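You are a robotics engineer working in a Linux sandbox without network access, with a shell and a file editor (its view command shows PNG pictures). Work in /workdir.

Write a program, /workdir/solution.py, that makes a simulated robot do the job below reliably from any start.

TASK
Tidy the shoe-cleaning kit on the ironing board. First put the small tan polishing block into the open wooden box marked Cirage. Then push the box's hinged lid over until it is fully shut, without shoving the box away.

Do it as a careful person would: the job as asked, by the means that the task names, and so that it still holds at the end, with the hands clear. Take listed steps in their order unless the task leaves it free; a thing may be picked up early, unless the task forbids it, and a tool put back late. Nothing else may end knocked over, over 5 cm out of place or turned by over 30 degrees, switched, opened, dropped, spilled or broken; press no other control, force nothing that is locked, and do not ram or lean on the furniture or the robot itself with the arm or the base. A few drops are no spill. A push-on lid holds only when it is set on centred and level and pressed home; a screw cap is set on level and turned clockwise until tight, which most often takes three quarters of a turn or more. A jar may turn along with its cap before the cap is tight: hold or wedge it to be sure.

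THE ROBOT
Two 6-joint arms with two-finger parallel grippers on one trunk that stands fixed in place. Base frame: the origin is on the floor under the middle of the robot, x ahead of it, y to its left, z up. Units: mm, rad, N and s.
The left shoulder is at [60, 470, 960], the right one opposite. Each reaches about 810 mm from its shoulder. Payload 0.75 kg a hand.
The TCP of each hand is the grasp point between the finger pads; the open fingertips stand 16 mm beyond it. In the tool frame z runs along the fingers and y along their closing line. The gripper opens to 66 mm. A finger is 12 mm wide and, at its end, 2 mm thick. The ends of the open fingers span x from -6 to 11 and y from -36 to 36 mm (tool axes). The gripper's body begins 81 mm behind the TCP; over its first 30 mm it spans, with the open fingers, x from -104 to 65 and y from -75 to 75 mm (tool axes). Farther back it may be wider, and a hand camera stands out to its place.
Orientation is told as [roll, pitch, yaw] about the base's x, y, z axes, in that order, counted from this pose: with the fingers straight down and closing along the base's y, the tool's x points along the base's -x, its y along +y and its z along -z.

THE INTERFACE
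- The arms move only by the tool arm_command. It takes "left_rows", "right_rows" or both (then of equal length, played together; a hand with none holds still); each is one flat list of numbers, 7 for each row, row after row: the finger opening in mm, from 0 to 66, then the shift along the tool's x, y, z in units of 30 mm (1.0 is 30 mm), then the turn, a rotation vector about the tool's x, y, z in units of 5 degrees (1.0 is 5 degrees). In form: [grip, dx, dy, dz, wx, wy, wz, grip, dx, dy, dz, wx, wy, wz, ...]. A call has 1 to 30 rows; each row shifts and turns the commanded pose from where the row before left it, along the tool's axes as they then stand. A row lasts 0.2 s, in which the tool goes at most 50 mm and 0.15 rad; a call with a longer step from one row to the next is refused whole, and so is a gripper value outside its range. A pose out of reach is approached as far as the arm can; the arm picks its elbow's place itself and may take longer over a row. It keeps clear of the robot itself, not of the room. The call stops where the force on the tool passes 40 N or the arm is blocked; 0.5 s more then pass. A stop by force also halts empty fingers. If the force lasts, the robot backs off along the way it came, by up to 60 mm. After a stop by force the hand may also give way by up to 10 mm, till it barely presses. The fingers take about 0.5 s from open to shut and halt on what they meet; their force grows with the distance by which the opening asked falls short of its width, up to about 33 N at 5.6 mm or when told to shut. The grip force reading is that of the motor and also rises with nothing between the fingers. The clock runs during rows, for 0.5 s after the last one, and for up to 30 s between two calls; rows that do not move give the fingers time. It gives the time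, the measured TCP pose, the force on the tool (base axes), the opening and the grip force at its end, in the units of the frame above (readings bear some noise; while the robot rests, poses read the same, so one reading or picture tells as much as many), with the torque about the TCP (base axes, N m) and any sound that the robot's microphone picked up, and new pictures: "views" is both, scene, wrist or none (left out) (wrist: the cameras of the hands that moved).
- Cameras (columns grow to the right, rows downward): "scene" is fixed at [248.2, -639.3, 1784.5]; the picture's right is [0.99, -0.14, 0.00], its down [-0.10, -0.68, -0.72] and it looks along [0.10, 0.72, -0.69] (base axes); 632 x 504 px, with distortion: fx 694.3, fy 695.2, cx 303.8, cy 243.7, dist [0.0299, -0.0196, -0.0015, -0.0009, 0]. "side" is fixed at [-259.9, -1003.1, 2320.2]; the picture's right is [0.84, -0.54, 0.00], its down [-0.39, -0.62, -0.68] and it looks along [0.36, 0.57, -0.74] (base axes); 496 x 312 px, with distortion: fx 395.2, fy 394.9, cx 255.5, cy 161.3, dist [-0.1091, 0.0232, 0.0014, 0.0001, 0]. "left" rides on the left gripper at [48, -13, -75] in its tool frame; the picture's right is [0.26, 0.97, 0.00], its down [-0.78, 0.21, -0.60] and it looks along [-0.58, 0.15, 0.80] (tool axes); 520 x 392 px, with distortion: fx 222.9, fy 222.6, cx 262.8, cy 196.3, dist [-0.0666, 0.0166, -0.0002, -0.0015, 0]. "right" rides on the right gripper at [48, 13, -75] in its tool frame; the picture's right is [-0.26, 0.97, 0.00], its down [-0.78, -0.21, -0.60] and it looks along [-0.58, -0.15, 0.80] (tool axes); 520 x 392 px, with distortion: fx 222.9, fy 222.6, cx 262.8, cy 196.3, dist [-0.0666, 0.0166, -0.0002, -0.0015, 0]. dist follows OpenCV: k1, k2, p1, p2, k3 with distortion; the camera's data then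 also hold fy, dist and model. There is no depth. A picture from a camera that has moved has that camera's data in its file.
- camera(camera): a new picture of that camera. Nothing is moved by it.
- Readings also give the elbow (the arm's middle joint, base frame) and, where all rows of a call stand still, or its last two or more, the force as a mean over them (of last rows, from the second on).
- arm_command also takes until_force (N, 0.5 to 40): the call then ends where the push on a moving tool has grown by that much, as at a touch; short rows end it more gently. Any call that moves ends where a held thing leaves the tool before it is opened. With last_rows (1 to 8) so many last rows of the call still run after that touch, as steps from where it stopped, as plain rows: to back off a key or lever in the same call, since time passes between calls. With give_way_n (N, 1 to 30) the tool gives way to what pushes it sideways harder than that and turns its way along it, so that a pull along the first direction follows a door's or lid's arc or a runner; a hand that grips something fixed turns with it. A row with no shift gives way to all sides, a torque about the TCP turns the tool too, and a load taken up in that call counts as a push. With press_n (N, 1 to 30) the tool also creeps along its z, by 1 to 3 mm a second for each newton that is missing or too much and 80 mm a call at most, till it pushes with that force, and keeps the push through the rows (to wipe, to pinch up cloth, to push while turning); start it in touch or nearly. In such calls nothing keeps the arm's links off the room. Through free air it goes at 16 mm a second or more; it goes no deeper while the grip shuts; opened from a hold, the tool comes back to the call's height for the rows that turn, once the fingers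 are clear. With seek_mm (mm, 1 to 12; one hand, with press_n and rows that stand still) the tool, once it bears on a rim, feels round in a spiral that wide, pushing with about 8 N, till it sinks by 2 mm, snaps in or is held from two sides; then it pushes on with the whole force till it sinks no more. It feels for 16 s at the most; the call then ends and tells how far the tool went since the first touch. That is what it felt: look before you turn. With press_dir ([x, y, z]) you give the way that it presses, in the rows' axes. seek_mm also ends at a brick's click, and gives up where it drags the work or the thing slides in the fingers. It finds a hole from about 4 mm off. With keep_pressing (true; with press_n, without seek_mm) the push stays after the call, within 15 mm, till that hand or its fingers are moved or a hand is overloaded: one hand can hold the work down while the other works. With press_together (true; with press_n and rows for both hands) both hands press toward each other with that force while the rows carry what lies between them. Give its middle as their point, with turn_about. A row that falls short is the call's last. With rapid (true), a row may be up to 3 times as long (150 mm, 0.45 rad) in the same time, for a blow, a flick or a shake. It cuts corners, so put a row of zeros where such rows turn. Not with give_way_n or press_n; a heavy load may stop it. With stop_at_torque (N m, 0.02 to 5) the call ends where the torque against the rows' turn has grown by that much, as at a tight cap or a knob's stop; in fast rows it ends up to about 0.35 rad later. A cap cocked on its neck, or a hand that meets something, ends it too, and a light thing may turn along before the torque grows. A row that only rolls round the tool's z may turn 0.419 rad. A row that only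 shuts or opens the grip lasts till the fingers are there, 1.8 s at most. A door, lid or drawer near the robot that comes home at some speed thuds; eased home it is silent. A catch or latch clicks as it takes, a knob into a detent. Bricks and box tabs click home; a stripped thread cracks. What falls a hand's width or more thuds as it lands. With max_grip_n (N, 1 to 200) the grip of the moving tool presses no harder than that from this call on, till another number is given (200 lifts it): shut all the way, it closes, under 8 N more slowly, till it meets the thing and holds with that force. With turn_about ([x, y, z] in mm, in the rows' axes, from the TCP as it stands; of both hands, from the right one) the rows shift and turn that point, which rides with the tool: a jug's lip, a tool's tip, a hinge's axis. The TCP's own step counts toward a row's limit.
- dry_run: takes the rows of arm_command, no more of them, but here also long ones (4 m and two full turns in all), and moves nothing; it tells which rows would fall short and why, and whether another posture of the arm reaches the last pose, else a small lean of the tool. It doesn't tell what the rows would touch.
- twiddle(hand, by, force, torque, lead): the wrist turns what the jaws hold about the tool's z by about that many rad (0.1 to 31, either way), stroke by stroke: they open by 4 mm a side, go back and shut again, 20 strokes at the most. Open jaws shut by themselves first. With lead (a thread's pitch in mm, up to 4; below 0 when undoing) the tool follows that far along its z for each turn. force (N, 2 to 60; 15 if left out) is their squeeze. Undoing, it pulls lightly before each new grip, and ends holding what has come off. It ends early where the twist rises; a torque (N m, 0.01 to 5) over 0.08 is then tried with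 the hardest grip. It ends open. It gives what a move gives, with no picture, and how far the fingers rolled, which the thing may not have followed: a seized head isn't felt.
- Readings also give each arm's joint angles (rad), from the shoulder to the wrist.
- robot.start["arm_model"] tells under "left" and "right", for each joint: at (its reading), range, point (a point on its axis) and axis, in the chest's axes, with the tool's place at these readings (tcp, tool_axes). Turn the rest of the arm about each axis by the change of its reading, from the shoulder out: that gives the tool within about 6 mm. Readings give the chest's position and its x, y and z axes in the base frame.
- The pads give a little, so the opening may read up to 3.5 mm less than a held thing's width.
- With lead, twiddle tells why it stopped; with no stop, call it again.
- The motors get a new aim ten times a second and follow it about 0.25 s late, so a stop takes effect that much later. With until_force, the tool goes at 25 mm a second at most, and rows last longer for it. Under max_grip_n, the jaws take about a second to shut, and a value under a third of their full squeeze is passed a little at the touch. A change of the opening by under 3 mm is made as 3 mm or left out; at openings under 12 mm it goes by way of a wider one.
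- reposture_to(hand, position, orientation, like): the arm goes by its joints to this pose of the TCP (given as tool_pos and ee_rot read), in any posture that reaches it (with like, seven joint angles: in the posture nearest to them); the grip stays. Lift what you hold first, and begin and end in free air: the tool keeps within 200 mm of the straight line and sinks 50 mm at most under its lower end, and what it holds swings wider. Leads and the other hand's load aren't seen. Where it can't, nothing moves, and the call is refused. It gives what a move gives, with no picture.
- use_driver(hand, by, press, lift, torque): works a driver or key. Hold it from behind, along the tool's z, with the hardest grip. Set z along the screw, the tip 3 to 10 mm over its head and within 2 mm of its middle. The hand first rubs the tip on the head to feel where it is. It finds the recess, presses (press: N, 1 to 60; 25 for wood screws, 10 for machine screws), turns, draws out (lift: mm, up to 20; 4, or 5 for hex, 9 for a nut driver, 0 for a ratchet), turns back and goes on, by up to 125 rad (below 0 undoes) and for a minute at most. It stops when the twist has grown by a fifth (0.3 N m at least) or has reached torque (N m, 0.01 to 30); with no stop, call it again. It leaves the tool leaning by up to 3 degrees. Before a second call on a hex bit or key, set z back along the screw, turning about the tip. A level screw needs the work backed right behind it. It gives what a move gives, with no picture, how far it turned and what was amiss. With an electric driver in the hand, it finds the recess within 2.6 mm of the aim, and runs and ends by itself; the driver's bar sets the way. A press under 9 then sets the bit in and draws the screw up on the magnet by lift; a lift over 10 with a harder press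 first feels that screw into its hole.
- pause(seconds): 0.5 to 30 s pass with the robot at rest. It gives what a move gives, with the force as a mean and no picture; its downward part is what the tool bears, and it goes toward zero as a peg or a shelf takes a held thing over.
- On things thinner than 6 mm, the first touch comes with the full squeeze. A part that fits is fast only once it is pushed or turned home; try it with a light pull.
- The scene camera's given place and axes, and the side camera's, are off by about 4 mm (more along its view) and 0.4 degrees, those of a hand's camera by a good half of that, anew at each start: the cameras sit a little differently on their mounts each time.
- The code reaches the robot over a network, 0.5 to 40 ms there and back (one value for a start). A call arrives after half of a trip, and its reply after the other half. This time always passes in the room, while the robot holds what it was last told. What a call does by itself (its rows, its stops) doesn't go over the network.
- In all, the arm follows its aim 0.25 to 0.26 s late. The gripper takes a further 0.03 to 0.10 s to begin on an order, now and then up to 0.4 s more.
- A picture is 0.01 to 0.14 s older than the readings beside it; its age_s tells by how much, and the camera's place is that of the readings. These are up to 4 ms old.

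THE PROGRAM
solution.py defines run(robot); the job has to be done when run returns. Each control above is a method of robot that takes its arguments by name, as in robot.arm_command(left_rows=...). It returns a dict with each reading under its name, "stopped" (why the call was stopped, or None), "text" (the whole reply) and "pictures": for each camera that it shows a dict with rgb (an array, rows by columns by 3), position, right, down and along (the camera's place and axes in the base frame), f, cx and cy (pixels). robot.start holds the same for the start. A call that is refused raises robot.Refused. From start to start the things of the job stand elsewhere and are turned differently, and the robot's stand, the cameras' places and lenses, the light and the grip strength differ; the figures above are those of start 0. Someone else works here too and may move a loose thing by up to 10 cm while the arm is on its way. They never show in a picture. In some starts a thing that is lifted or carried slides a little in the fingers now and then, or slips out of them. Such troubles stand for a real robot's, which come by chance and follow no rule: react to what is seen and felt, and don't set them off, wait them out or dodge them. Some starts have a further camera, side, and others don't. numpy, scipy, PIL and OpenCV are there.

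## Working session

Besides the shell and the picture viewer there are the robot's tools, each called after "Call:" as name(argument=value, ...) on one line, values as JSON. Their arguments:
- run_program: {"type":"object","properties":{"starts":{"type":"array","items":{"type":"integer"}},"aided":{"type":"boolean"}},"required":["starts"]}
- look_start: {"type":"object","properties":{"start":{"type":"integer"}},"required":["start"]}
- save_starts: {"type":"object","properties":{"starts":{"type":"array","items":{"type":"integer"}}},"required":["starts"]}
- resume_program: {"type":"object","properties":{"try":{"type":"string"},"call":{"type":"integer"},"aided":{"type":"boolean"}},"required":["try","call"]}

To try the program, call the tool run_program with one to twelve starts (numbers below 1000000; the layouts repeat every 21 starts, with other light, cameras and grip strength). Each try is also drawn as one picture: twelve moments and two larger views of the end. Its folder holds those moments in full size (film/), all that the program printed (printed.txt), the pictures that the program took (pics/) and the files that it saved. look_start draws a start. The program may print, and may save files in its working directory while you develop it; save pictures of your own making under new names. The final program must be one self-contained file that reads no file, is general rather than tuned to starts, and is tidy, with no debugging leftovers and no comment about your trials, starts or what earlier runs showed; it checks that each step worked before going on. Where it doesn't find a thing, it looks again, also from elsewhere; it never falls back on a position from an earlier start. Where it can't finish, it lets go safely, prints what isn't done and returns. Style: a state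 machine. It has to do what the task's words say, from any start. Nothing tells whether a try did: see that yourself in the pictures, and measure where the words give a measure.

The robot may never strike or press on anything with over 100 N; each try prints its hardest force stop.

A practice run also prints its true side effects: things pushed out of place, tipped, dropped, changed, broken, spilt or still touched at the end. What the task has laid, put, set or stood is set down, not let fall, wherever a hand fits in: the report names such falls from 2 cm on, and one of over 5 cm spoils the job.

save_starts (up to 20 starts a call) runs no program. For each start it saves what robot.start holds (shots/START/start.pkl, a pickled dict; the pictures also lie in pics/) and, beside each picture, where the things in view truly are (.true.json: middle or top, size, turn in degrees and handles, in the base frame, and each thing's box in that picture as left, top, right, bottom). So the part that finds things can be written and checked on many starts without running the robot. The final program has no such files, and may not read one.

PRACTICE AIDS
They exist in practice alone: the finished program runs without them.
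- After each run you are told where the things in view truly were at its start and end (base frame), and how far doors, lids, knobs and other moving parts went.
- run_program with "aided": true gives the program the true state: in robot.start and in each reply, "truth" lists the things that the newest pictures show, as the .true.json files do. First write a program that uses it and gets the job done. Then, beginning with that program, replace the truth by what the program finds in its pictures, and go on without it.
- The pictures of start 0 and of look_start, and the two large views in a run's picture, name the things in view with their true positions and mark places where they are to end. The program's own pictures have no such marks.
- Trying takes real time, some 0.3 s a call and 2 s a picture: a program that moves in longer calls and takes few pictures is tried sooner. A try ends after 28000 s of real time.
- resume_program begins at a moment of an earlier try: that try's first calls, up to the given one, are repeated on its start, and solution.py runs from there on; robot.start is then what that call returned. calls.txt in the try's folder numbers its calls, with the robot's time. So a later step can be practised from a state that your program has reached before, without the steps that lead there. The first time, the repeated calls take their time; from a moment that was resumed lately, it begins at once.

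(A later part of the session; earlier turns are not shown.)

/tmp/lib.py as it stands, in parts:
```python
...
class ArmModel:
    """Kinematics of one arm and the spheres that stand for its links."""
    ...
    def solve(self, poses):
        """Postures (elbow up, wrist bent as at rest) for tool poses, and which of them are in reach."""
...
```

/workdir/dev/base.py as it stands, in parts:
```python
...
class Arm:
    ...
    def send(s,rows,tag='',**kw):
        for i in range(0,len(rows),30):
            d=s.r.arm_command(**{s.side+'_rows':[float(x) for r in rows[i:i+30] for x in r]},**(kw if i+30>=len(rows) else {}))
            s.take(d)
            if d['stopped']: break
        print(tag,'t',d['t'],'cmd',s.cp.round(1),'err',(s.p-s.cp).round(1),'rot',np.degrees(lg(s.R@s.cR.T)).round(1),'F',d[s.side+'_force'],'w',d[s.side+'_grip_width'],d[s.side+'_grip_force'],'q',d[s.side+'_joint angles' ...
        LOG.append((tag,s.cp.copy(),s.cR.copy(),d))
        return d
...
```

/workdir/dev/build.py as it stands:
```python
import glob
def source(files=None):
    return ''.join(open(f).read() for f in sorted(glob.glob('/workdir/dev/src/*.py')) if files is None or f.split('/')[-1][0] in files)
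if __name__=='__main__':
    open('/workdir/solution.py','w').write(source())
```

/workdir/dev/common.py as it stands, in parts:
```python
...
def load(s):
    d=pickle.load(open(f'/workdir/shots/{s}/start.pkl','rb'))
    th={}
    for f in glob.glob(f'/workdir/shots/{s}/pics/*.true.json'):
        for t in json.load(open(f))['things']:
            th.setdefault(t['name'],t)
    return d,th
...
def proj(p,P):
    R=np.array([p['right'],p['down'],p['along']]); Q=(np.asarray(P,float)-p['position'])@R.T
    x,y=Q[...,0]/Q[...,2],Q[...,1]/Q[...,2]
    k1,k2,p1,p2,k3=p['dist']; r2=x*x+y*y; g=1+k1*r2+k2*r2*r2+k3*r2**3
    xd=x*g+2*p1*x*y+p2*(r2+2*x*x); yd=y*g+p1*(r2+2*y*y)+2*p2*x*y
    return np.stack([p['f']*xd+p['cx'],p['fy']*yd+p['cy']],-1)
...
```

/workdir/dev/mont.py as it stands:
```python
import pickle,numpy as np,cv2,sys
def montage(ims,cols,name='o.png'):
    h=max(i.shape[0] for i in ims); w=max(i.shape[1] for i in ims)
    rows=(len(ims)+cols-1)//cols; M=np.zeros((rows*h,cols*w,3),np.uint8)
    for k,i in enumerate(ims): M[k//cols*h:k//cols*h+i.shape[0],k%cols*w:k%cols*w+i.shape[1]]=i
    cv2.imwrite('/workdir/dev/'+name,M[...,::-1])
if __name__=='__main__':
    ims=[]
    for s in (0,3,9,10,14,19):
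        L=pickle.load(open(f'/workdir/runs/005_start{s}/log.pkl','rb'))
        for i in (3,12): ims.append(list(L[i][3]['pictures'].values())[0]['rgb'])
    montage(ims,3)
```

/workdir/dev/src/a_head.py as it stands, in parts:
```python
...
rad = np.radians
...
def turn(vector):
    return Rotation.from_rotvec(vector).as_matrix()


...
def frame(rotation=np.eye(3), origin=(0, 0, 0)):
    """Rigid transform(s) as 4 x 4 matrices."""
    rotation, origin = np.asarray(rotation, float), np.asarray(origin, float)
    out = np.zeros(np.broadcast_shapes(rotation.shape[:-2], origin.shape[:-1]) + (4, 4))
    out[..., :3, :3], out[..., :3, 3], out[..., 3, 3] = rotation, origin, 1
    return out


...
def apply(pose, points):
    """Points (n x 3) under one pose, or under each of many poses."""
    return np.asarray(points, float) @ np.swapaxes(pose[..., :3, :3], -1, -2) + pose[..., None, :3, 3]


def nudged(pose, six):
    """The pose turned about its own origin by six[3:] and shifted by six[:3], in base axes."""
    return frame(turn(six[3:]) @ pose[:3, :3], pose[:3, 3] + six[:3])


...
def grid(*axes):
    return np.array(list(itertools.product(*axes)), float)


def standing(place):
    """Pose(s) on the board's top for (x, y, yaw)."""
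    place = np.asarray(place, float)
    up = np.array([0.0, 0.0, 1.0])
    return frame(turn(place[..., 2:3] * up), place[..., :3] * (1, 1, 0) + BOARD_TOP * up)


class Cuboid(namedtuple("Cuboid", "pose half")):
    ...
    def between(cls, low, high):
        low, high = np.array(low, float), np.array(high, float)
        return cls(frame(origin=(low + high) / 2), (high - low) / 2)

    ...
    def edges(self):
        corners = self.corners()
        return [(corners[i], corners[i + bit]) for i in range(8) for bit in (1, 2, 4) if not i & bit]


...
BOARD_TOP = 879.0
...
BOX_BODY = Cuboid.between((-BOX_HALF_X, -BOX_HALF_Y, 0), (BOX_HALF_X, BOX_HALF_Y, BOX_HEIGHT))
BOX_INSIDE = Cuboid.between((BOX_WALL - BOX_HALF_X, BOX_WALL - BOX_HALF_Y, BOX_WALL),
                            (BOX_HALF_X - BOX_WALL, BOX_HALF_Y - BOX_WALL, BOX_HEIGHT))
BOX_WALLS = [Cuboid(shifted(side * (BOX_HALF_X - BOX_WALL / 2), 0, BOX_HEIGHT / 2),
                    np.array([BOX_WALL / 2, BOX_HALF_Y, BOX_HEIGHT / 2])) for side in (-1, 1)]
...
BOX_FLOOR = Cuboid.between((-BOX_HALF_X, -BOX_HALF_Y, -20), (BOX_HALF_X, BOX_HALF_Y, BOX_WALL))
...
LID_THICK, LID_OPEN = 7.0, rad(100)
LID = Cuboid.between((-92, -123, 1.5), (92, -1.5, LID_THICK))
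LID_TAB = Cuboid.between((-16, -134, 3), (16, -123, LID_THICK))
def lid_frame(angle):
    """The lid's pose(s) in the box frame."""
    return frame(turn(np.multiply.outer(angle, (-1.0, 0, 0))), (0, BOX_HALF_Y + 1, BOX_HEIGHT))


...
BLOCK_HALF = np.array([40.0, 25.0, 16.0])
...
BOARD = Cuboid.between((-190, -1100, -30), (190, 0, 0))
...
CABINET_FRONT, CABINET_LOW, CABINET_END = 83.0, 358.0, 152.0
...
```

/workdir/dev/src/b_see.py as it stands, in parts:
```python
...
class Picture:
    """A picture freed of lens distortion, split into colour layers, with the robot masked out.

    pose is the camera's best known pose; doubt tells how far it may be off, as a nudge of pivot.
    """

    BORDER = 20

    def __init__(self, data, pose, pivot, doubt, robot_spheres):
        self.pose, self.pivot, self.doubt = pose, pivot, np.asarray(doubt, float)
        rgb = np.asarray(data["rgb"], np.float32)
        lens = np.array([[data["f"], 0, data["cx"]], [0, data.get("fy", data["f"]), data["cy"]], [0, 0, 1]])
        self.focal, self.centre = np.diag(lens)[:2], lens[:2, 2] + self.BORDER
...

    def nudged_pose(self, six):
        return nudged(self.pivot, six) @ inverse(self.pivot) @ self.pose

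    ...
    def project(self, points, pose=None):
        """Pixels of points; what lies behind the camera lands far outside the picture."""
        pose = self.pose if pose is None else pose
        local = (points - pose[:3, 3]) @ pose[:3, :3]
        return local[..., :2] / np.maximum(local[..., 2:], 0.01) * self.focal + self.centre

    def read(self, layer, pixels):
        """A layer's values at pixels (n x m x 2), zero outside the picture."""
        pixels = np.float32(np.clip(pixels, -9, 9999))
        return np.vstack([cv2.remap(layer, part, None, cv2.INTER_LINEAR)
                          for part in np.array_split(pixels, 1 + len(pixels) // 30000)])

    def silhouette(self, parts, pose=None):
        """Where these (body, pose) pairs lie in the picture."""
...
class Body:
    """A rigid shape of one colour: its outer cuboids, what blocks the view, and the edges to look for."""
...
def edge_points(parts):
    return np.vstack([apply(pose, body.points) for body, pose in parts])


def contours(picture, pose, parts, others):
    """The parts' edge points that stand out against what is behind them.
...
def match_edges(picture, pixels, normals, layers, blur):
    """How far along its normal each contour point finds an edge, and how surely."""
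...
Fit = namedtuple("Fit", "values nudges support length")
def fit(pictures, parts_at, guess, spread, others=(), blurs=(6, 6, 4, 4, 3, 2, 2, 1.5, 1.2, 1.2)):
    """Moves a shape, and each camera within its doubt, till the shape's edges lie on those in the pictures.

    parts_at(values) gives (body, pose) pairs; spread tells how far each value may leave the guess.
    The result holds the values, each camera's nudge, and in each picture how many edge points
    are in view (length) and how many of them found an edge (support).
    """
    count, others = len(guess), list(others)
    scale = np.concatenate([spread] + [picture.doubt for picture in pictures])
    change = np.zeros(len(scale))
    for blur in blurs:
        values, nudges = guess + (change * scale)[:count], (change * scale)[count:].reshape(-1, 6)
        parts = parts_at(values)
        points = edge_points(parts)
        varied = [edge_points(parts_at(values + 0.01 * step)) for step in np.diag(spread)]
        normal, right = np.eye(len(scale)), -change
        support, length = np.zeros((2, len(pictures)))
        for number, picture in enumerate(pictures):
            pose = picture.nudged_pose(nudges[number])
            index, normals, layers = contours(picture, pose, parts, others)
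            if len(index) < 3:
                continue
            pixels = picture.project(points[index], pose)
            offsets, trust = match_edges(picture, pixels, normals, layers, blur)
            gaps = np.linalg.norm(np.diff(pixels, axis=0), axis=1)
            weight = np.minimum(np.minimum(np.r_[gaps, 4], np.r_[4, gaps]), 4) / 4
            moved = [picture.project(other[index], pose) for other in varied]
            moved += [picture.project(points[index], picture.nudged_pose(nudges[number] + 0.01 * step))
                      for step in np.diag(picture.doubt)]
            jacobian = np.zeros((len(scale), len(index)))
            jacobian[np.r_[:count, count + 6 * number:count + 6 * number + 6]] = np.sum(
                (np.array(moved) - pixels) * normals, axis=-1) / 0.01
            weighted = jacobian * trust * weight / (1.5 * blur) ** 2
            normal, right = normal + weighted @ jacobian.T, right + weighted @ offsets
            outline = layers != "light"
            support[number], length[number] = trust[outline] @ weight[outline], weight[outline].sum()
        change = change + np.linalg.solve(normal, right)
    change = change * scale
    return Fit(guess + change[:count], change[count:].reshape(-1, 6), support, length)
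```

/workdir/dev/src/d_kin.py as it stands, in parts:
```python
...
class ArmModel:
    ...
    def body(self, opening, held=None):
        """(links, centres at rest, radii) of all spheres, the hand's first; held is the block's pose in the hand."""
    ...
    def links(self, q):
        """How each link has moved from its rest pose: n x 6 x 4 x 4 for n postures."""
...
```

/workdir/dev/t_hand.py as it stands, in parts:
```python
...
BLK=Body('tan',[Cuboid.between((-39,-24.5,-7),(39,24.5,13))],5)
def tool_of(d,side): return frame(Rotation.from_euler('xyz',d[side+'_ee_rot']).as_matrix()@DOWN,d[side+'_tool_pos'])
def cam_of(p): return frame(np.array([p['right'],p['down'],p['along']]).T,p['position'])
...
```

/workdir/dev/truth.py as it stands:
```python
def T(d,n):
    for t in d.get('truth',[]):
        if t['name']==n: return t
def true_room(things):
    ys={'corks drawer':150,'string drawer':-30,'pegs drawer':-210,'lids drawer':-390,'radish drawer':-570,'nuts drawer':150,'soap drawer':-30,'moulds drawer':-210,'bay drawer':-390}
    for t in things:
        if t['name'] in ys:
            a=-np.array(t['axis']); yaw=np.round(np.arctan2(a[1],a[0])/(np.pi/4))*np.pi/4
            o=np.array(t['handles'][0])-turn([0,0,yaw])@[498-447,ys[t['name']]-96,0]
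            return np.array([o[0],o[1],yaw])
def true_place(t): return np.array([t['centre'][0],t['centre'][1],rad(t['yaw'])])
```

View /workdir/dev/o.png

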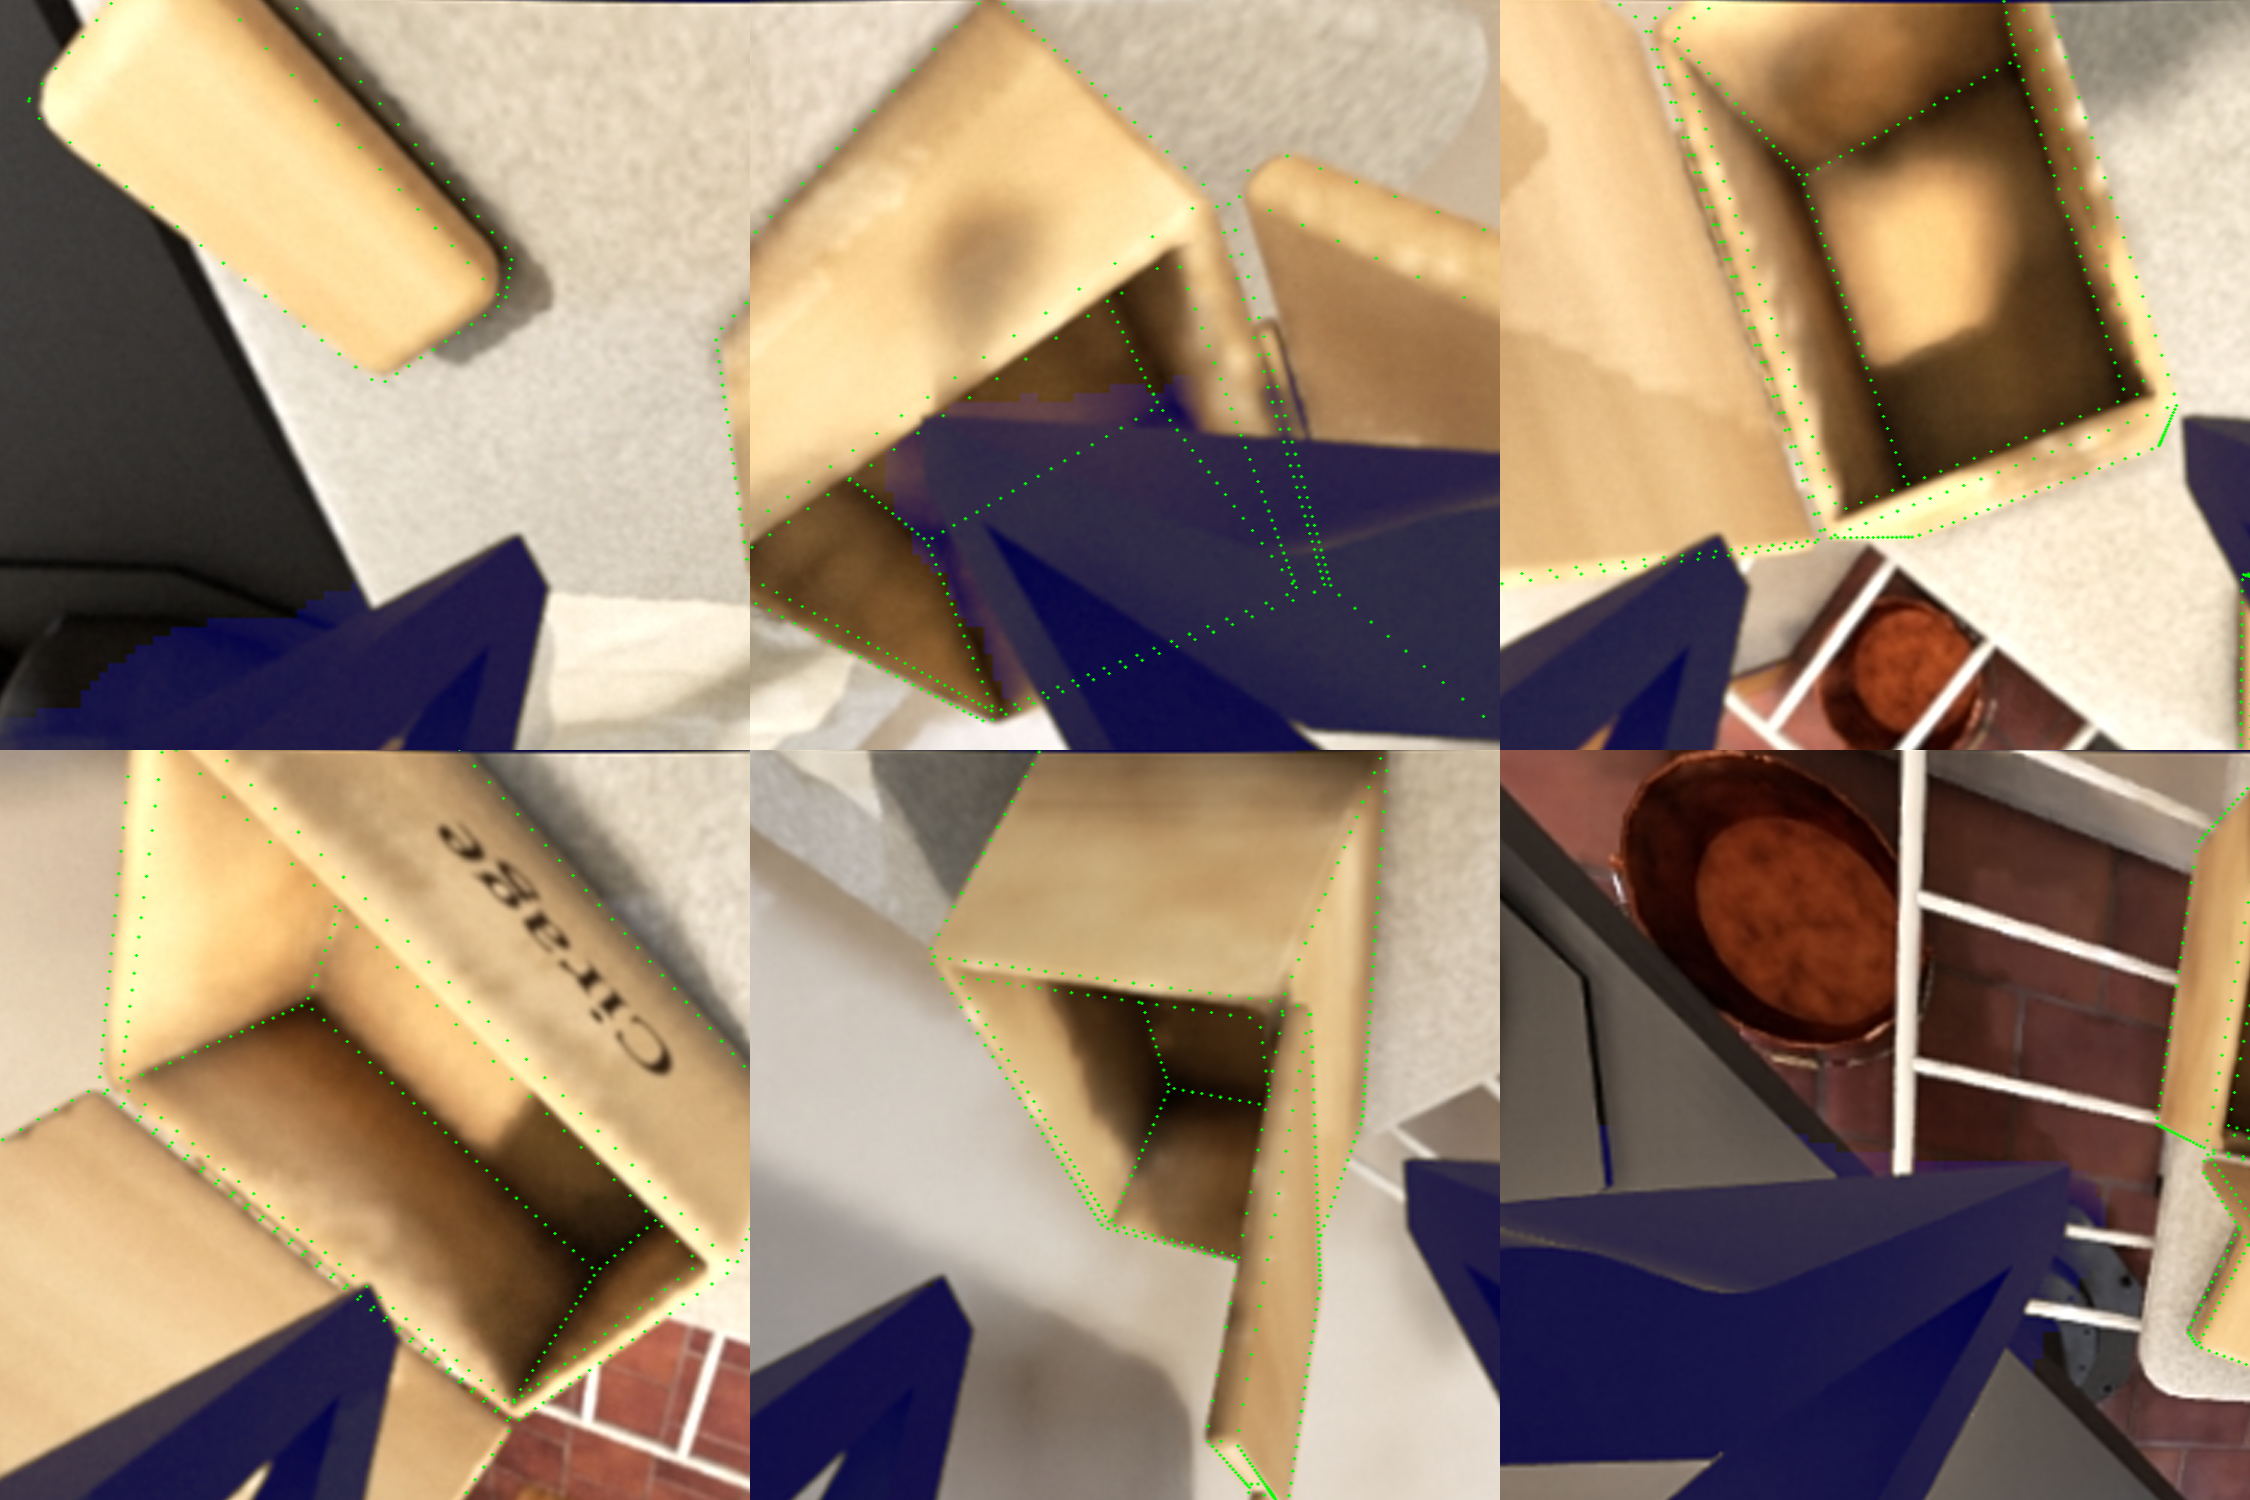

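```bash
cd /workdir/dev; cat > t_lag.py <<'E'
exec(open('t_hand.py').read().split("if __name__")[0])
np.set_printoptions(precision=1,suppress=True,linewidth=200)
for s in (0,3,9,10,14,19):
    st,th=load(s); L=pickle.load(open(f'/workdir/runs/005_start{s}/log.pkl','rb'))
    side=list(L[0][3]['pictures'])[0]; m=ArmModel(st,side)
    qc,ok=m.solve(np.array([frame(cR,cp) for _,cp,cR,_ in L])); qr,_=m.solve(np.array([tool_of(d,side) for *_,d in L]))
    qq=np.array([d[side+'_joint angles'] for *_,d in L])[:,m.joints]
    e=(qr-qc)[1:]*1000; dq=np.diff(qc,axis=0)
    print(s,'ik-read',(qr-qq).mean(0)*1000,(qr-qq).std(0)*1000)
    for nm,sg in (('+',1),('-',-1)):
        print('   ',nm,np.array([e[dq[:,j]*sg>.03,j].mean() for j in range(6)]),'sd',np.array([e[dq[:,j]*sg>.03,j].std() for j in range(6)]))
E
python t_lag.py
```

```text
0 ik-read [ 0.3  0.5 -1.1 -0.1  0.9  0.3] [0.9 0.8 1.3 1.2 1.4 1. ]
    + [  0.8   1.1  -3.3 -11.4  -2.   -0.3] sd [1.9 4.5 2.9 2.6 3.8 3.6]
    - [ 5.7 30.1 11.  -6.1  6.5  5.4] sd [2.3 3.3 5.8 4.5 3.8 4.5]
3 ik-read [ 0.4 -0.5  0.4  0.3  0.   0.2] [0.8 0.9 1.  1.2 1.4 1.4]
    + [-2.  -4.9 -4.4 -1.9 -4.8 -3.2] sd [3.3 3.  2.6 3.8 3.  5.2]
    - [ 2.9 19.4 12.7  2.4  2.6  3.1] sd [2.1 5.  4.5 2.9 3.1 5.6]
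9 ik-read [-0.  -0.3  0.1  0.6  0.8 -0.3] [0.8 0.8 0.9 1.1 1.1 1. ]
    + [ 3.9 -8.4 -3.2 -5.4 -1.6  2.2] sd [3.  3.6 3.  2.  2.6 4.3]
    - [ 6.6 10.3 10.5 -1.1  3.6  8.6] sd [2.2 6.2 3.8 3.9 3.9 2.8]
10 ik-read [ 0.1  0.4 -0.7  0.4  0.5 -0.2] [0.7 0.9 1.2 1.  0.9 1.1]
    + [ 1.2 -7.5 -6.3 -1.3 -1.8 -2.4] sd [3.3 4.7 5.3 5.6 4.9 3.5]
    - [ 3.  20.   8.6  2.6  8.1  7.6] sd [4.9 6.6 4.7 2.7 4.6 5.7]
14 ik-read [ 0.1 -0.1  0.1 -0.3  1.1  0.2] [0.7 1.  1.5 1.3 1.3 1.7]
    + [ -1.4   4.3  -9.3 -11.7   0.4  -3.3] sd [2.8 4.2 1.9 4.1 4.1 3.9]
    - [ 6.3 34.2  4.3 -4.7  7.6  7. ] sd [1.2 5.3 7.1 2.3 2.8 6.3]
19 ik-read [ 0.1 -0.2 -0.3  0.6  0.8 -0.4] [0.8 0.8 0.9 1.5 1.2 1.3]
    + [ -1.9 -10.1  -3.9   6.1  -4.4  -2.6] sd [2.6 6.  5.1 9.1 4.3 7.9]
    - [ 0.5 20.5 11.6  3.3  5.9 -1.8] sd [ 4.6  5.3  8.1  4.   4.2 10. ]
```

```bash
cd /workdir/dev; python - <<'E'
s=open('src/b_see.py').read()
s=s.replace('''    pose is the camera's best known pose; doubt tells how far it may be off, as a nudge of pivot.
''','''    pose is the camera's best known pose. Each row of doubt is a nudge of pivot by which it may be off.
''')
s=s.replace("def nudged_pose(self, six):\n        return nudged(self.pivot, six) @","def nudged_pose(self, amounts):\n        return nudged(self.pivot, amounts @ self.doubt) @")
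a=s.index("    count, others = len(guess), list(others)")
s=s[:a]+'''    count, others = len(guess), list(others)
    change = np.zeros(count + 6 * len(pictures))
    for blur in blurs:
        values, nudges = guess + change[:count] * spread, change[count:].reshape(-1, 6)
        parts = parts_at(values)
        points = edge_points(parts)
        varied = [edge_points(parts_at(values + 0.01 * step)) for step in np.diag(spread)]
        normal, right = np.eye(len(change)), -change
        support, length = np.zeros((2, len(pictures)))
        for number, picture in enumerate(pictures):
            pose = picture.nudged_pose(nudges[number])
            index, normals, layers = contours(picture, pose, parts, others)
            if len(index) < 3:
                continue
            pixels = picture.project(points[index], pose)
            offsets, trust = match_edges(picture, pixels, normals, layers, blur)
            gaps = np.linalg.norm(np.diff(pixels, axis=0), axis=1)
            weight = np.minimum(np.minimum(np.r_[gaps, 4], np.r_[4, gaps]), 4) / 4
            moved = [picture.project(other[index], pose) for other in varied]
            moved += [picture.project(points[index], picture.nudged_pose(nudges[number] + step))
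                      for step in 0.01 * np.eye(6)]
            jacobian = np.zeros((len(change), len(index)))
            jacobian[np.r_[:count, count + 6 * number:count + 6 * number + 6]] = np.sum(
                (np.array(moved) - pixels) * normals, axis=-1) / 0.01
            weighted = jacobian * trust * weight / (1.5 * blur) ** 2
            normal, right = normal + weighted @ jacobian.T, right + weighted @ offsets
            outline = layers != "light"
            support[number], length[number] = trust[outline] @ weight[outline], weight[outline].sum()
        change = change + np.linalg.solve(normal, right)
    return Fit(guess + change[:count] * spread, change[count:].reshape(-1, 6), support, length)
'''
s=s.replace("each camera's nudge, and","each camera's nudge (in rows of its doubt), and")
open('src/b_see.py','w').write(s)
E
cat > src/c_find.py <<'E'


# ---------------------------------------------------------------------------- finding the things

BOX_LOOK = Body("tan", [BOX_BODY], 6, BOX_WALLS + [BOX_FLOOR], BOX_BODY.edges() + BOX_INSIDE.edges())
LID_LOOK = Body("tan", [LID, LID_TAB], 6)
BLOCK_LOOK = Body("tan", [Cuboid.between((-39, -24.5, -7), (39, 24.5, 13))], 4)
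BOARD_LOOK = Body("pale", [BOARD], 12, edges=[
    (np.array([-190.0, -650, z]), np.array([-190.0, -50, z])) for z in (0, -30)] + [
    (np.array([-145.0, 0, z]), np.array([145.0, 0, z])) for z in (0, -30)])
CABINET_LOOK = Body("green", [Cuboid.between((CABINET_FRONT, -900, CABINET_LOW), (300, CABINET_END, 560))], 12, edges=[
    (np.array([CABINET_FRONT, CABINET_END, CABINET_LOW]), np.array(end, float))
    for end in ((CABINET_FRONT, -800, CABINET_LOW), (CABINET_FRONT, CABINET_END, 540), (280, CABINET_END, CABINET_LOW))])


def room_parts(room):
    return [(BOARD_LOOK, standing(room)), (CABINET_LOOK, standing(room))]


def box_parts(box, lid):
    return [(BOX_LOOK, standing(box)), (LID_LOOK, standing(box) @ lid_frame(lid))]


def evidence(picture, colour, others=()):
    """For each pixel: above zero where it has the colour, below where not, zero where nothing is known."""
    return (2 * picture.layers[colour] - 1) * picture.seen * (1 - picture.silhouette(others))


def probe(pictures, colour, points, poses, others=()):
    """For each pose, the sum of the evidence at these points."""
    total = np.zeros(len(poses))
    for picture in pictures:
        layer = cv2.GaussianBlur(evidence(picture, colour, others), (0, 0), 2)
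        for first in range(0, len(poses), 10000):
            pixels = picture.project(apply(poses[first:first + 10000], points))
            total[first:first + 10000] += picture.read(layer, pixels).sum(axis=1)
    return total


def coverage(pictures, candidates, others=(), poses=None):
    """For each list of parts, the tan area less the other area within its silhouettes, in square mm."""
    total = np.zeros(len(candidates))
    for number, picture in enumerate(pictures):
        pose = picture.pose if poses is None else poses[number]
        layer = evidence(picture, "tan", others)
        for index, parts in enumerate(candidates):
            depth = max(np.linalg.norm(parts[0][1][:3, 3] - pose[:3, 3]), 60)
            total[index] += layer[picture.silhouette(parts, pose) > 0].sum() * depth ** 2 / picture.focal.prod()
    return total


def distinct(places, scores, count, gap, turned):
    """The best places that differ from each other by a gap or a turn."""
    kept = []
    for place in places[np.argsort(-scores)]:
        if all(np.linalg.norm(place[:2] - other[:2]) > gap or np.cos(place[2] - other[2]) < np.cos(turned)
               for other in kept):
            kept.append(place)
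            if len(kept) == count:
                break
    return kept


def agreement(result):
    return result.support.sum() / max(result.length.sum(), 1)


def find_room(pictures):
    """Fits the board's near edge and square end and the cabinet's lower edge."""
    lengthwise, crosswise = np.arange(-600, -30, 45), np.arange(-150, 60, 30)
    probes = [("pale", 1, np.vstack([grid([-170], lengthwise, [0]), grid(crosswise, [-20], [0])])),
              ("pale", -1, np.vstack([grid([-230], lengthwise, [-15]), grid(crosswise, [45], [-15])])),
              ("green", 1, grid([CABINET_FRONT], np.arange(-600, 140, 60), [CABINET_LOW + 25])),
              ("green", -1, grid([CABINET_FRONT], np.arange(-600, 140, 60), [CABINET_LOW - 30]))]
    places = grid(np.arange(150, 750, 20), np.arange(-500, 650, 25), rad(np.arange(-90, 91, 5)))
    poses = standing(places)
    scores = sum(sign * probe(pictures, colour, points, poses) for colour, sign, points in probes)
    fits = [fit(pictures, room_parts, place, (30, 30, 0.1), blurs=(12, 8, 8, 6, 4, 3, 2, 2))
            for place in distinct(places, scores, 3, 60, rad(8))]
    return max(fits, key=lambda result: result.support.sum())


def board_places(room, inset, step, turns):
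    """Places all over the board, in the base frame."""
    places = grid(np.arange(inset - 190, 191 - inset, step), np.arange(-inset, -750, -step), turns)
    return np.c_[apply(standing(room), places * (1, 1, 0))[:, :2], places[:, 2]]


def find_box(pictures, room, lid):
    """Searches the board for the box with its lid at about this angle."""
    others = room_parts(room)[1:]
    places = board_places(room, 40, 14, rad(np.arange(0, 360, 10)))
    points = np.vstack([grid((-75, 0, 75), (-48, 48), (15, 88)),
                        apply(lid_frame(lid), grid((-75, 0, 75), (-108, -60), [4]))])
    places = places[np.argsort(-probe(pictures, "tan", points, standing(places), others))[:600]]
    scores = coverage(pictures, [box_parts(place, lid) for place in places], others)
    fits = [fit(pictures, lambda values: box_parts(values[:3], values[3]), np.r_[place, lid], (15, 15, 0.2, 0.05), others)
            for place in distinct(places, scores, 6, 30, rad(25))]
    return max(fits, key=lambda result: 2 * result.support.sum() - result.length.sum())


def lying_block(place, posture):
    """The block's pose on the board; posture turns it onto one of its faces."""
    return standing(place) @ frame(posture, (0, 0, np.abs(posture[2]) @ BLOCK_HALF))


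def find_block(pictures, room, others, posture):
    """Searches the board for the block in this posture; others are the parts that may hide it."""
    places = board_places(room, 5, 8, rad(np.arange(0, 360, 15)))
    points = apply(lying_block(np.zeros(3), posture), grid((-30, 0, 30), (-16, 16), [4])) - (0, 0, BOARD_TOP)
    places = places[np.argsort(-probe(pictures, "tan", points, standing(places), others))[:400]]

    def parts_at(place):
        return [(BLOCK_LOOK, lying_block(place, posture))]

    scores = coverage(pictures, [parts_at(place) for place in places], others)
    fits = [fit(pictures, parts_at, place, (10, 10, 0.3), others, blurs=(4, 3, 3, 2, 2, 1.5, 1.2))
            for place in distinct(places, scores, 5, 25, rad(25))]
    return max(fits, key=lambda result: 2 * result.support.sum() - result.length.sum())
E
cat > lib.py <<'E'
import pickle,sys,time
from build import source
exec(source(globals().get('FILES','abcd'))); exec(open('/workdir/dev/truth.py').read())
from common import load
from mont import montage
np.set_printoptions(precision=1,suppress=True,linewidth=200)
DOWN=np.diag([-1.,1,-1])
def tool_of(d,side): return frame(Rotation.from_euler('xyz',d[side+'_ee_rot']).as_matrix()@DOWN,d[side+'_tool_pos'])
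def cam_of(p): return frame(np.array([p['right'],p['down'],p['along']]).T,p['position'])
def show(pic,data,pose,parts,S=1,col=(0,255,0),others=()):
    lens=np.array([[data['f'],0,data['cx']],[0,data['fy'],data['cy']],[0,0,1]]); ideal=lens.copy(); ideal[:2,2]=pic.centre
    maps=cv2.initUndistortRectifyMap(lens,np.array(data['dist'],float),None,ideal,pic.size,cv2.CV_32FC1)
    im=cv2.remap(data['rgb'],*maps,cv2.INTER_LINEAR); im[...,2][pic.seen==0]=np.maximum(im[...,2][pic.seen==0],90)
    im=cv2.resize(im,None,fx=S,fy=S,interpolation=cv2.INTER_CUBIC)
    ix,nn,ly=contours(pic,pose,parts,list(others)); P=edge_points(parts)[ix]
    for (u,v),l in zip((pic.project(P,pose)+.5)*S-.5,ly):
        cv2.circle(im,(int(u*4),int(v*4)),4,(0,255,255) if l=='light' else col,-1,cv2.LINE_AA,2)
    return im
def robot_spheres(st,d):
    out=[]
    for side in ('left','right'):
        m=ArmModel(st,side); links,cen,r=m.body(d[side+'_grip_width']); L=m.links(np.array(d[side+'_joint angles'])[m.joints])[0,links]
        out.append(np.c_[(L[:,:3,:3]@cen[...,None])[...,0]+L[:,:3,3],r+12])
    return np.vstack(out)
def fixed_pics(st,d,names):
    sp=robot_spheres(st,d)
    return [Picture(d['pictures'][n],cam_of(d['pictures'][n]),cam_of(d['pictures'][n]),np.diag([4,4,4,.005,.005,.005]),sp) for n in names if n in d['pictures']]
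def wrap(a,p=2*np.pi): return (a+p/2)%p-p/2
E
cat > t_find.py <<'E'
exec(open('lib.py').read())
names=sys.argv[1].split(',')
for s in eval(sys.argv[2]):
    st,th=load(s); t=time.time(); pics=fixed_pics(st,st,names)
    R=find_room(pics); t1=time.time(); B=find_box(pics,R.values,LID_OPEN); t2=time.time()
    K=find_block(pics,R.values,room_parts(R.values)[1:]+box_parts(B.values[:3],B.values[3]),np.eye(3)); t3=time.time()
    def e(v,tr,p=2*np.pi): return np.r_[(v[:2]-tr[:2])@standing(true_room(list(th.values())))[:2,:2],np.degrees(wrap(v[2]-tr[2],p))]
    print(s,'room',e(R.values,true_room(list(th.values()))),'%.2f'%agreement(R),'box',e(B.values,true_place(th['shoe polish box'])),'%.0f %.2f'%(np.degrees(B.values[3]),agreement(B)),B.length.round(),'blk',e(K.values,true_place(th['felt polishing block']),np.pi),'%.2f'%agreement(K),K.length.round(),'t %.1f %.1f %.1f'%(t1-t,t2-t1,t3-t2),flush=True)
E
export OMP_NUM_THREADS=1; (python t_find.py scene 'range(40)' > /tmp/f1.txt 2>&1 &) ; python t_find.py scene,side 'range(40)' > /tmp/f2.txt 2>&1; cat /tmp/f1.txt; echo; cat /tmp/f2.txt
```

```text
0 room [ -1.9 196.7   0.2] 0.74 box [2.7 7.2 0.2] 100 0.73 [150.] blk [ 0.4  0.6 -0.5] 0.93 [46.] t 0.3 0.5 0.2
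1 room [-15.8 -29.6   0.6] 0.89 box [-9.2 -2.5  0.6] 99 0.71 [90.] blk [-8.  -1.9 -0.6] 0.95 [25.] t 0.3 0.5 0.2
2 room [18.5  1.3 -1.3] 0.90 box [ 7.1  0.  -1.1] 100 0.77 [147.] blk [ 7.8 11.2  1.5] 0.95 [31.] t 0.3 0.5 0.2
3 room [-103.6  364.8    0.4] 0.64 box [ 4.2 -7.   1.3] 99 0.76 [116.] blk [175.5 401.5  84.9] 0.70 [37.] t 0.3 0.5 0.2
4 room [-18.2  88.7   0.4] 0.83 box [-7.  -6.   0.5] 99 0.80 [177.] blk [-10.7  -6.3  -0.2] 0.96 [31.] t 0.3 0.5 0.2
5 room [ 5.1  6.8 -0. ] 0.86 box [11.3 -9.7 -0.6] 101 0.96 [95.] blk [ 7.6  0.8 -0.1] 0.95 [38.] t 0.3 0.5 0.2
6 room [-0.  88.8  0.3] 0.79 box [ 1.9  2.9 -0.3] 99 0.90 [91.] blk [ 1.7 -0.2 -0.3] 0.93 [41.] t 0.3 0.5 0.3
7 room [ 9.2 -1.8  0.1] 0.79 box [ 7.3 -0.2  0.1] 100 0.80 [201.] blk [ 7.  -3.2  1.4] 0.94 [36.] t 0.3 0.5 0.2
8 room [ 25.7 346.9  -1.9] 0.66 box [10.9 12.9  0.3] 100 0.79 [148.] blk [11.6  8.4 -0.7] 0.93 [46.] t 0.3 0.5 0.2
9 room [ -6.8 106.    0.2] 0.80 box [-2.8 -1.5 -0.6] 99 0.73 [81.] blk [0.1 4.7 0.5] 0.92 [43.] t 0.3 0.5 0.2
10 room [  9.5 110.4   0.3] 0.89 box [13.7 -0.7 -0.1] 100 0.76 [124.] blk [13.2  2.1  1.5] 0.96 [43.] t 0.3 0.5 0.3
11 room [-11.7  90.2   0.4] 0.92 box [-8.8 14.4  0.3] 101 0.91 [71.] blk [-5.4  9.6 -0. ] 0.95 [32.] t 0.3 0.5 0.2
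12 room [ 1.3 93.7 -0.4] 0.91 box [ 7.3 13.6 -0.5] 100 0.84 [149.] blk [6.  4.9 3.3] 0.92 [42.] t 0.3 0.5 0.2
13 room [ 4.2 85.8 -1.5] 0.63 box [ 8.7 -3.4  0.9] 100 0.86 [139.] blk [ -1.4 -11.5  -3.5] 0.94 [33.] t 0.3 0.5 0.2
14 room [ -5.9 114.8   0.1] 0.74 box [3.  7.6 0.1] 101 0.76 [167.] blk [ 2.9  8.1 -0.7] 0.94 [55.] t 0.3 0.5 0.2
15 room [ 4.  -8.9 -0.1] 0.80 box [ 0.6 15.5  0.2] 100 0.86 [65.] blk [ 2.4  5.9 -1.7] 0.93 [31.] t 0.3 0.5 0.2
16 room [ -6.6 -15.9  -0.7] 0.84 box [6.4 6.9 0.6] 99 0.96 [87.] blk [-0.6  0.5 -0. ] 0.93 [56.] t 0.3 0.5 0.2
17 room [ -5.4 104.9   0.3] 0.78 box [ 6.5 -5.3  0.7] 99 0.79 [141.] blk [ -2.  -10.2   0.8] 0.93 [58.] t 0.3 0.5 0.3
18 room [ 51.7 124.5  -0.9] 0.65 box [ 0.  -8.9  0.2] 100 0.95 [63.] blk [10.9 -0.3  1.2] 0.95 [20.] t 0.3 0.5 0.2
19 room [-0.1  7.  -0.2] 0.88 box [ 0.7 -6.7 -0.5] 100 0.96 [60.] blk [  9.5 -10.3  -0.4] 0.96 [30.] t 0.3 0.5 0.3
20 room [-0.1 -7.7 -0.5] 0.84 box [ -4.6 -13.6  -0.5] 100 0.75 [149.] blk [-4.6 -7.3 -0.8] 0.95 [45.] t 0.3 0.5 0.2
21 room [  1.5 113.   -0.1] 0.74 box [ 5.3 14.6  0.1] 100 0.77 [167.] blk [2.4 2.3 0.3] 0.95 [44.] t 0.3 0.5 0.3
22 room [ 6.6 96.2 -0.4] 0.86 box [18.4 16.5 -0.1] 99 0.85 [164.] blk [12.4  9.4  0.1] 0.94 [36.] t 0.3 0.5 0.3
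23 room [-88.  424.1   0.6] 0.71 box [-0.6  4.5  0.7] 100 0.95 [58.] blk [ 4.1  0.1 -1.1] 0.94 [43.] t 0.3 0.5 0.2
24 room [ 5.5 12.8 -0.2] 0.82 box [18.9 -2.6 -0.1] 100 0.94 [72.] blk [13.6  2.3 -2.2] 0.94 [32.] t 0.3 0.5 0.3
25 room [ -1.1 -20.1   0.3] 0.66 box [ 6.1 -0.1 -0.2] 100 0.81 [180.] blk [-0.5 -3.8 -0.6] 0.94 [31.] t 0.3 0.5 0.2
26 room [-4.  -9.4  0.2] 0.85 box [ -4.4 -13.   -0.2] 99 0.84 [114.] blk [-0.4  2.8 -2.5] 0.95 [28.] t 0.3 0.5 0.2
27 room [ 10.9 101.9   0. ] 0.76 box [10.5  6.6 -0.8] 100 0.93 [90.] blk [11.   5.9 -0.6] 0.94 [42.] t 0.3 0.5 0.2
28 room [ 8.4  4.5 -0.2] 0.83 box [ 5.3  4.3 -0.2] 99 0.71 [156.] blk [5.5 2.3 0.9] 0.94 [36.] t 0.3 0.5 0.2
29 room [15.3 -6.1 -0.6] 0.77 box [ 7.9 -4.2 -1.8] 101 0.96 [72.] blk [8.6 1.  0. ] 0.94 [47.] t 0.3 0.5 0.3
30 room [-2.3 91.6 -0.5] 0.85 box [10.7  9.9 -0.5] 99 0.88 [67.] blk [ 8.8  6.7 -2. ] 0.94 [34.] t 0.3 0.5 0.2
31 room [ 0.2 90.3 -0.4] 0.78 box [ 4.  -2.7 -0.2] 101 0.81 [135.] blk [5.7 1.3 0.4] 0.95 [42.] t 0.3 0.5 0.2
32 room [ 0.5 -8.2 -0.5] 0.84 box [21.3  4.5 -0.1] 100 0.70 [125.] blk [6.3 1.4 0.7] 0.94 [42.] t 0.3 0.5 0.2
33 room [-13.6  77.3   0.3] 0.91 box [ 1.  20.2 -0.1] 101 0.88 [159.] blk [-6.7  2.8  1.4] 0.91 [39.] t 0.3 0.5 0.2
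34 room [ -2.8 173.5   0.8] 0.67 box [ 2.7 -3.1  0.2] 101 0.80 [173.] blk [ 3.8 -6.3  3.1] 0.95 [53.] t 0.3 0.5 0.2
35 room [-6.3 98.   0.1] 0.69 box [ 2.2 12.7 -0.4] 100 0.79 [154.] blk [4.2 9.2 0.1] 0.92 [41.] t 0.3 0.5 0.2
36 room [  0.  114.   -0.6] 0.48 box [  26.5 -448.4  119. ] 100 0.00 [0.] blk [ 146.1 -410.    31. ] 0.00 [0.] t 0.3 0.4 0.2
37 room [-5.3 89.3 -0.1] 0.83 box [0.8 4.9 0.7] 101 0.70 [155.] blk [-3.  -3.3  2.4] 0.93 [39.] t 0.3 0.5 0.2
38 room [-6.6  1.9 -0.2] 0.87 box [ 3.8 -8.7 -0.6] 100 0.76 [136.] blk [-0.1 -4.8 -0.9] 0.95 [33.] t 0.3 0.5 0.2
39 room [ -9.1 101.4   0.5] 0.91 box [-4.1 15.7 -0.2] 100 0.95 [125.] blk [-4.  13.7 -1.2] 0.93 [43.] t 0.3 0.5 0.2

0 room [-0.1 99.7  0.1] 0.78 box [0.6 1.8 0.3] 100 0.72 [150.  48.] blk [ 0.4 -1.5 -0.4] 0.94 [46. 14.] t 0.5 0.9 0.4
1 room [ -9.1 -18.5   0.5] 0.90 box [-2.5  0.3  0.5] 99 0.74 [ 89. 116.] blk [-0.4  1.4  1.1] 0.96 [25. 22.] t 0.5 0.8 0.4
2 room [29.   2.3 -0.7] 0.77 box [13.8  0.7 -0.2] 100 0.80 [148.  51.] blk [ 5.3  1.9 -0.7] 0.93 [30. 30.] t 0.5 0.8 0.4
3 room [-72.3 380.3   3.7] 0.48 box [ 2.1 -1.6  1.3] 98 0.78 [116.  93.] blk [ 2.4 -2.7 -1.6] 0.91 [38. 22.] t 0.5 0.9 0.4
4 room [-6.6 -5.7 -0.2] 0.81 box [ 1.4  0.5 -0.2] 100 0.77 [168. 112.] blk [-2.4 -2.8  0.5] 0.95 [31. 27.] t 0.5 0.9 0.4
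5 room [ 1.6  5.1 -0.2] 0.84 box [ 4.1  1.8 -0.5] 100 0.93 [95. 25.] blk [ 2.8 -1.1  0.2] 0.95 [38. 24.] t 0.5 0.9 0.4
6 room [-3.  96.2  0.4] 0.76 box [-2.7 -1.4 -0.4] 99 0.91 [91. 33.] blk [-0.2 -0.4  0.5] 0.93 [41. 17.] t 0.5 0.9 0.4
7 room [ 6.3 -2.7  0.1] 0.82 box [ 4.2 -3.1  1.3] 100 0.83 [215.  47.] blk [ 3.  -2.8  1. ] 0.95 [36. 22.] t 0.5 0.9 0.4
8 room [ 1.1 -8.   0. ] 0.80 box [11.7 11.4  0.3] 100 0.79 [148.  66.] blk [ 9.6  8.7 -0.7] 0.93 [47. 14.] t 0.5 0.9 0.4
9 room [ -0.8 125.9   0.1] 0.77 box [ 4.2  2.  -0.6] 99 0.79 [81. 39.] blk [3.9 3.4 1.1] 0.93 [42. 26.] t 0.5 0.9 0.4
10 room [ -2.1 -18.2   0.2] 0.92 box [ 5.2  0.9 -0.3] 100 0.77 [122.  77.] blk [ 3.  -2.2  0.7] 0.95 [43. 19.] t 0.5 0.9 0.4
11 room [-12.7  96.    0.5] 0.84 box [-0.7  9.9  0.3] 101 0.80 [70. 72.] blk [-3.9  6.7  0.8] 0.95 [32. 21.] t 0.5 0.9 0.4
12 room [ -3.5 100.5  -0.3] 0.82 box [ 8.3 10.5 -0.3] 100 0.80 [147.  99.] blk [2.7 6.2 3.1] 0.92 [42. 19.] t 0.6 0.9 0.4
13 room [ 0.2 98.2 -0.3] 0.67 box [9.3 9.7 0.6] 100 0.77 [139. 127.] blk [ 1.9 -2.1  1.4] 0.94 [28. 13.] t 0.5 0.9 0.4
14 room [ 0.  -6.2 -0.1] 0.84 box [3.8 2.8 0.1] 101 0.73 [167.  63.] blk [ 3.   2.7 -0.7] 0.94 [55. 20.] t 0.6 0.9 0.4
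15 room [ 2.9 -8.7 -0.1] 0.80 box [ 3.2 11.4  0.7] 101 0.91 [64. 53.] blk [ 3.4  2.8 -1.6] 0.94 [31. 23.] t 0.5 0.8 0.4
16 room [ -4.9 -19.6   0.1] 0.85 box [3.  6.5 0.7] 99 0.87 [87. 65.] blk [ 0.3 -1.6 -0.1] 0.94 [56. 17.] t 0.5 0.9 0.4
17 room [ 0.8 -7.1 -0. ] 0.85 box [ 5.9 -2.9  0.2] 100 0.83 [141.  68.] blk [ 0.5 -6.9  1.2] 0.94 [58. 20.] t 0.5 0.8 0.4
18 room [ -0.6 -13.3  -0.1] 0.52 box [ 5.6 -5.2  0.2] 100 0.57 [62. 52.] blk [203.6  67.2  36. ] 0.00 [0. 0.] t 0.5 0.8 0.3
19 room [ 4.4  1.5 -0.3] 0.80 box [ 2.9 -0.  -0.5] 100 0.83 [61. 41.] blk [ 5.6 -3.6 -0.8] 0.95 [30. 25.] t 0.5 0.8 0.4
20 room [ 0.6 -0.9 -0.5] 0.82 box [-3.8 -7.2 -0.4] 99 0.79 [149.  48.] blk [-4.5 -6.3 -0.4] 0.94 [45. 25.] t 0.5 0.9 0.4
21 room [ 1.  -5.7 -0. ] 0.78 box [ 5.3 12.9  0.2] 100 0.77 [167.  65.] blk [2.2 4.7 0.6] 0.94 [44. 14.] t 0.5 0.9 0.4
22 room [  2.9 -13.1  -0.1] 0.84 box [15.1 11.1  0.1] 99 0.81 [165.  67.] blk [11.4  8.9 -0.4] 0.94 [36. 15.] t 0.5 0.8 0.4
23 room [ 1.  -7.4 -1.2] 0.56 box [1.7 2.3 0.6] 100 0.83 [58. 74.] blk [ 3.4 -2.  -1.1] 0.94 [43.  5.] t 0.5 0.8 0.3
24 room [ 6.  10.8 -0.3] 0.80 box [ 7.8  3.8 -0.4] 100 0.94 [72. 26.] blk [13.4  0.3 -4.8] 0.93 [33. 14.] t 0.4 0.8 0.4
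25 room [  0.8 -11.5   0.2] 0.43 box [ -77.7 -202.3  147.6] 99 0.10 [30.  2.] blk [-0.9 -7.4  1.6] 0.90 [31.  1.] t 0.5 0.7 0.3
26 room [ -7.2 -10.7  -0.2] 0.71 box [-4.5 -7.4 -0.3] 99 0.86 [114.  64.] blk [-3.2  0.2 -1.3] 0.95 [28. 31.] t 0.4 0.8 0.4
27 room [  3.7 -10.1   0.3] 0.79 box [ 7.7  8.2 -0.7] 100 0.93 [90. 26.] blk [ 9.6  6.9 -0.5] 0.94 [42. 15.] t 0.4 0.8 0.4
28 room [-8.7 -4.2 -0.9] 0.77 box [ 1.3 -1.   0.1] 100 0.74 [148.  51.] blk [ 3.1 -1.5  1.1] 0.95 [36. 28.] t 0.4 0.8 0.3
29 room [  2.6 125.2   0. ] 0.71 box [ 7.3 -6.8 -0.4] 101 0.64 [57. 66.] blk [ 293.2 -426.5  -73. ] 0.85 [16.  0.] t 0.4 0.8 0.3
30 room [ -5.4 -12.9  -0.4] 0.80 box [ 5.6  0.4 -0. ] 99 0.91 [68. 36.] blk [ 4.2 -0.6 -1.9] 0.95 [34. 18.] t 0.5 0.8 0.4
31 room [ -9.5 -23.2   0.4] 0.81 box [ 7.   1.3 -0. ] 101 0.79 [135.  45.] blk [ 0.5  0.4 -0.8] 0.95 [42. 10.] t 0.4 0.8 0.4
32 room [ -0.8 -10.3   0. ] 0.84 box [ 3.9  1.  -0.1] 100 0.73 [125.  62.] blk [3.4 3.5 0.6] 0.94 [42. 18.] t 0.4 0.8 0.4
33 room [-13.9  89.1   0.5] 0.85 box [-2.5 10.  -0.1] 100 0.82 [160. 111.] blk [-4.6 -0.1  1.6] 0.92 [39. 26.] t 0.5 0.8 0.4
34 room [ -1.4 -17.7   0.1] 0.82 box [ 0.1 -2.3  0.3] 101 0.77 [173.  50.] blk [ 0.1 -3.7  3.2] 0.95 [52. 12.] t 0.5 0.8 0.4
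35 room [-4.  -6.3 -0.2] 0.84 box [ 5.1  8.4 -0.3] 100 0.76 [154.  74.] blk [1.5 2.6 1. ] 0.92 [43. 25.] t 0.5 0.8 0.4
36 room [ -5.8 122.3  -0.4] 0.60 box [-1.7  5.1  0.2] 98 0.48 [83. 60.] blk [246.7 -10.   57.9] 0.00 [0. 0.] t 0.4 0.8 0.3
37 room [-11.7 -22.7   0.2] 0.80 box [-0.7 -0.9  0.7] 101 0.74 [156.  37.] blk [-3.2 -3.9  2.2] 0.93 [39. 20.] t 0.4 0.8 0.3
38 room [-5.7 -3.8 -0.3] 0.86 box [ 4.3 -4.7 -0.5] 100 0.75 [136.  56.] blk [ 0.9 -1.9 -0.5] 0.95 [33. 20.] t 0.4 0.8 0.3
39 room [-10.6 -14.5   0.5] 0.86 box [-4.6  9.1 -0.3] 100 0.94 [126.  26.] blk [-4.5  8.2 -0.9] 0.92 [43. 15.] t 0.4 0.7 0.3
```

```bash
cd /workdir/dev; cat > t_lay.py <<'E'
exec(open('lib.py').read())
ims=[]
for s,c in eval(sys.argv[1]):
    st,th=load(s); pic=fixed_pics(st,st,[c])[0]
    room=true_room(list(th.values()))
    a=show(pic,st['pictures'][c],pic.pose,room_parts(room),col=(255,0,255))
    b=(np.dstack([pic.layers['tan'],pic.layers['green'],pic.layers['pale']*0.8])*255).astype(np.uint8)
    ims.append(cv2.resize(np.hstack([a,b]),(1000,400),interpolation=cv2.INTER_AREA))
montage(ims,2)
E
python t_lay.py "[(36,'scene'),(3,'scene'),(8,'scene'),(23,'scene'),(0,'scene'),(18,'side'),(25,'side'),(29,'side')]"
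```

```text
(no output)
```

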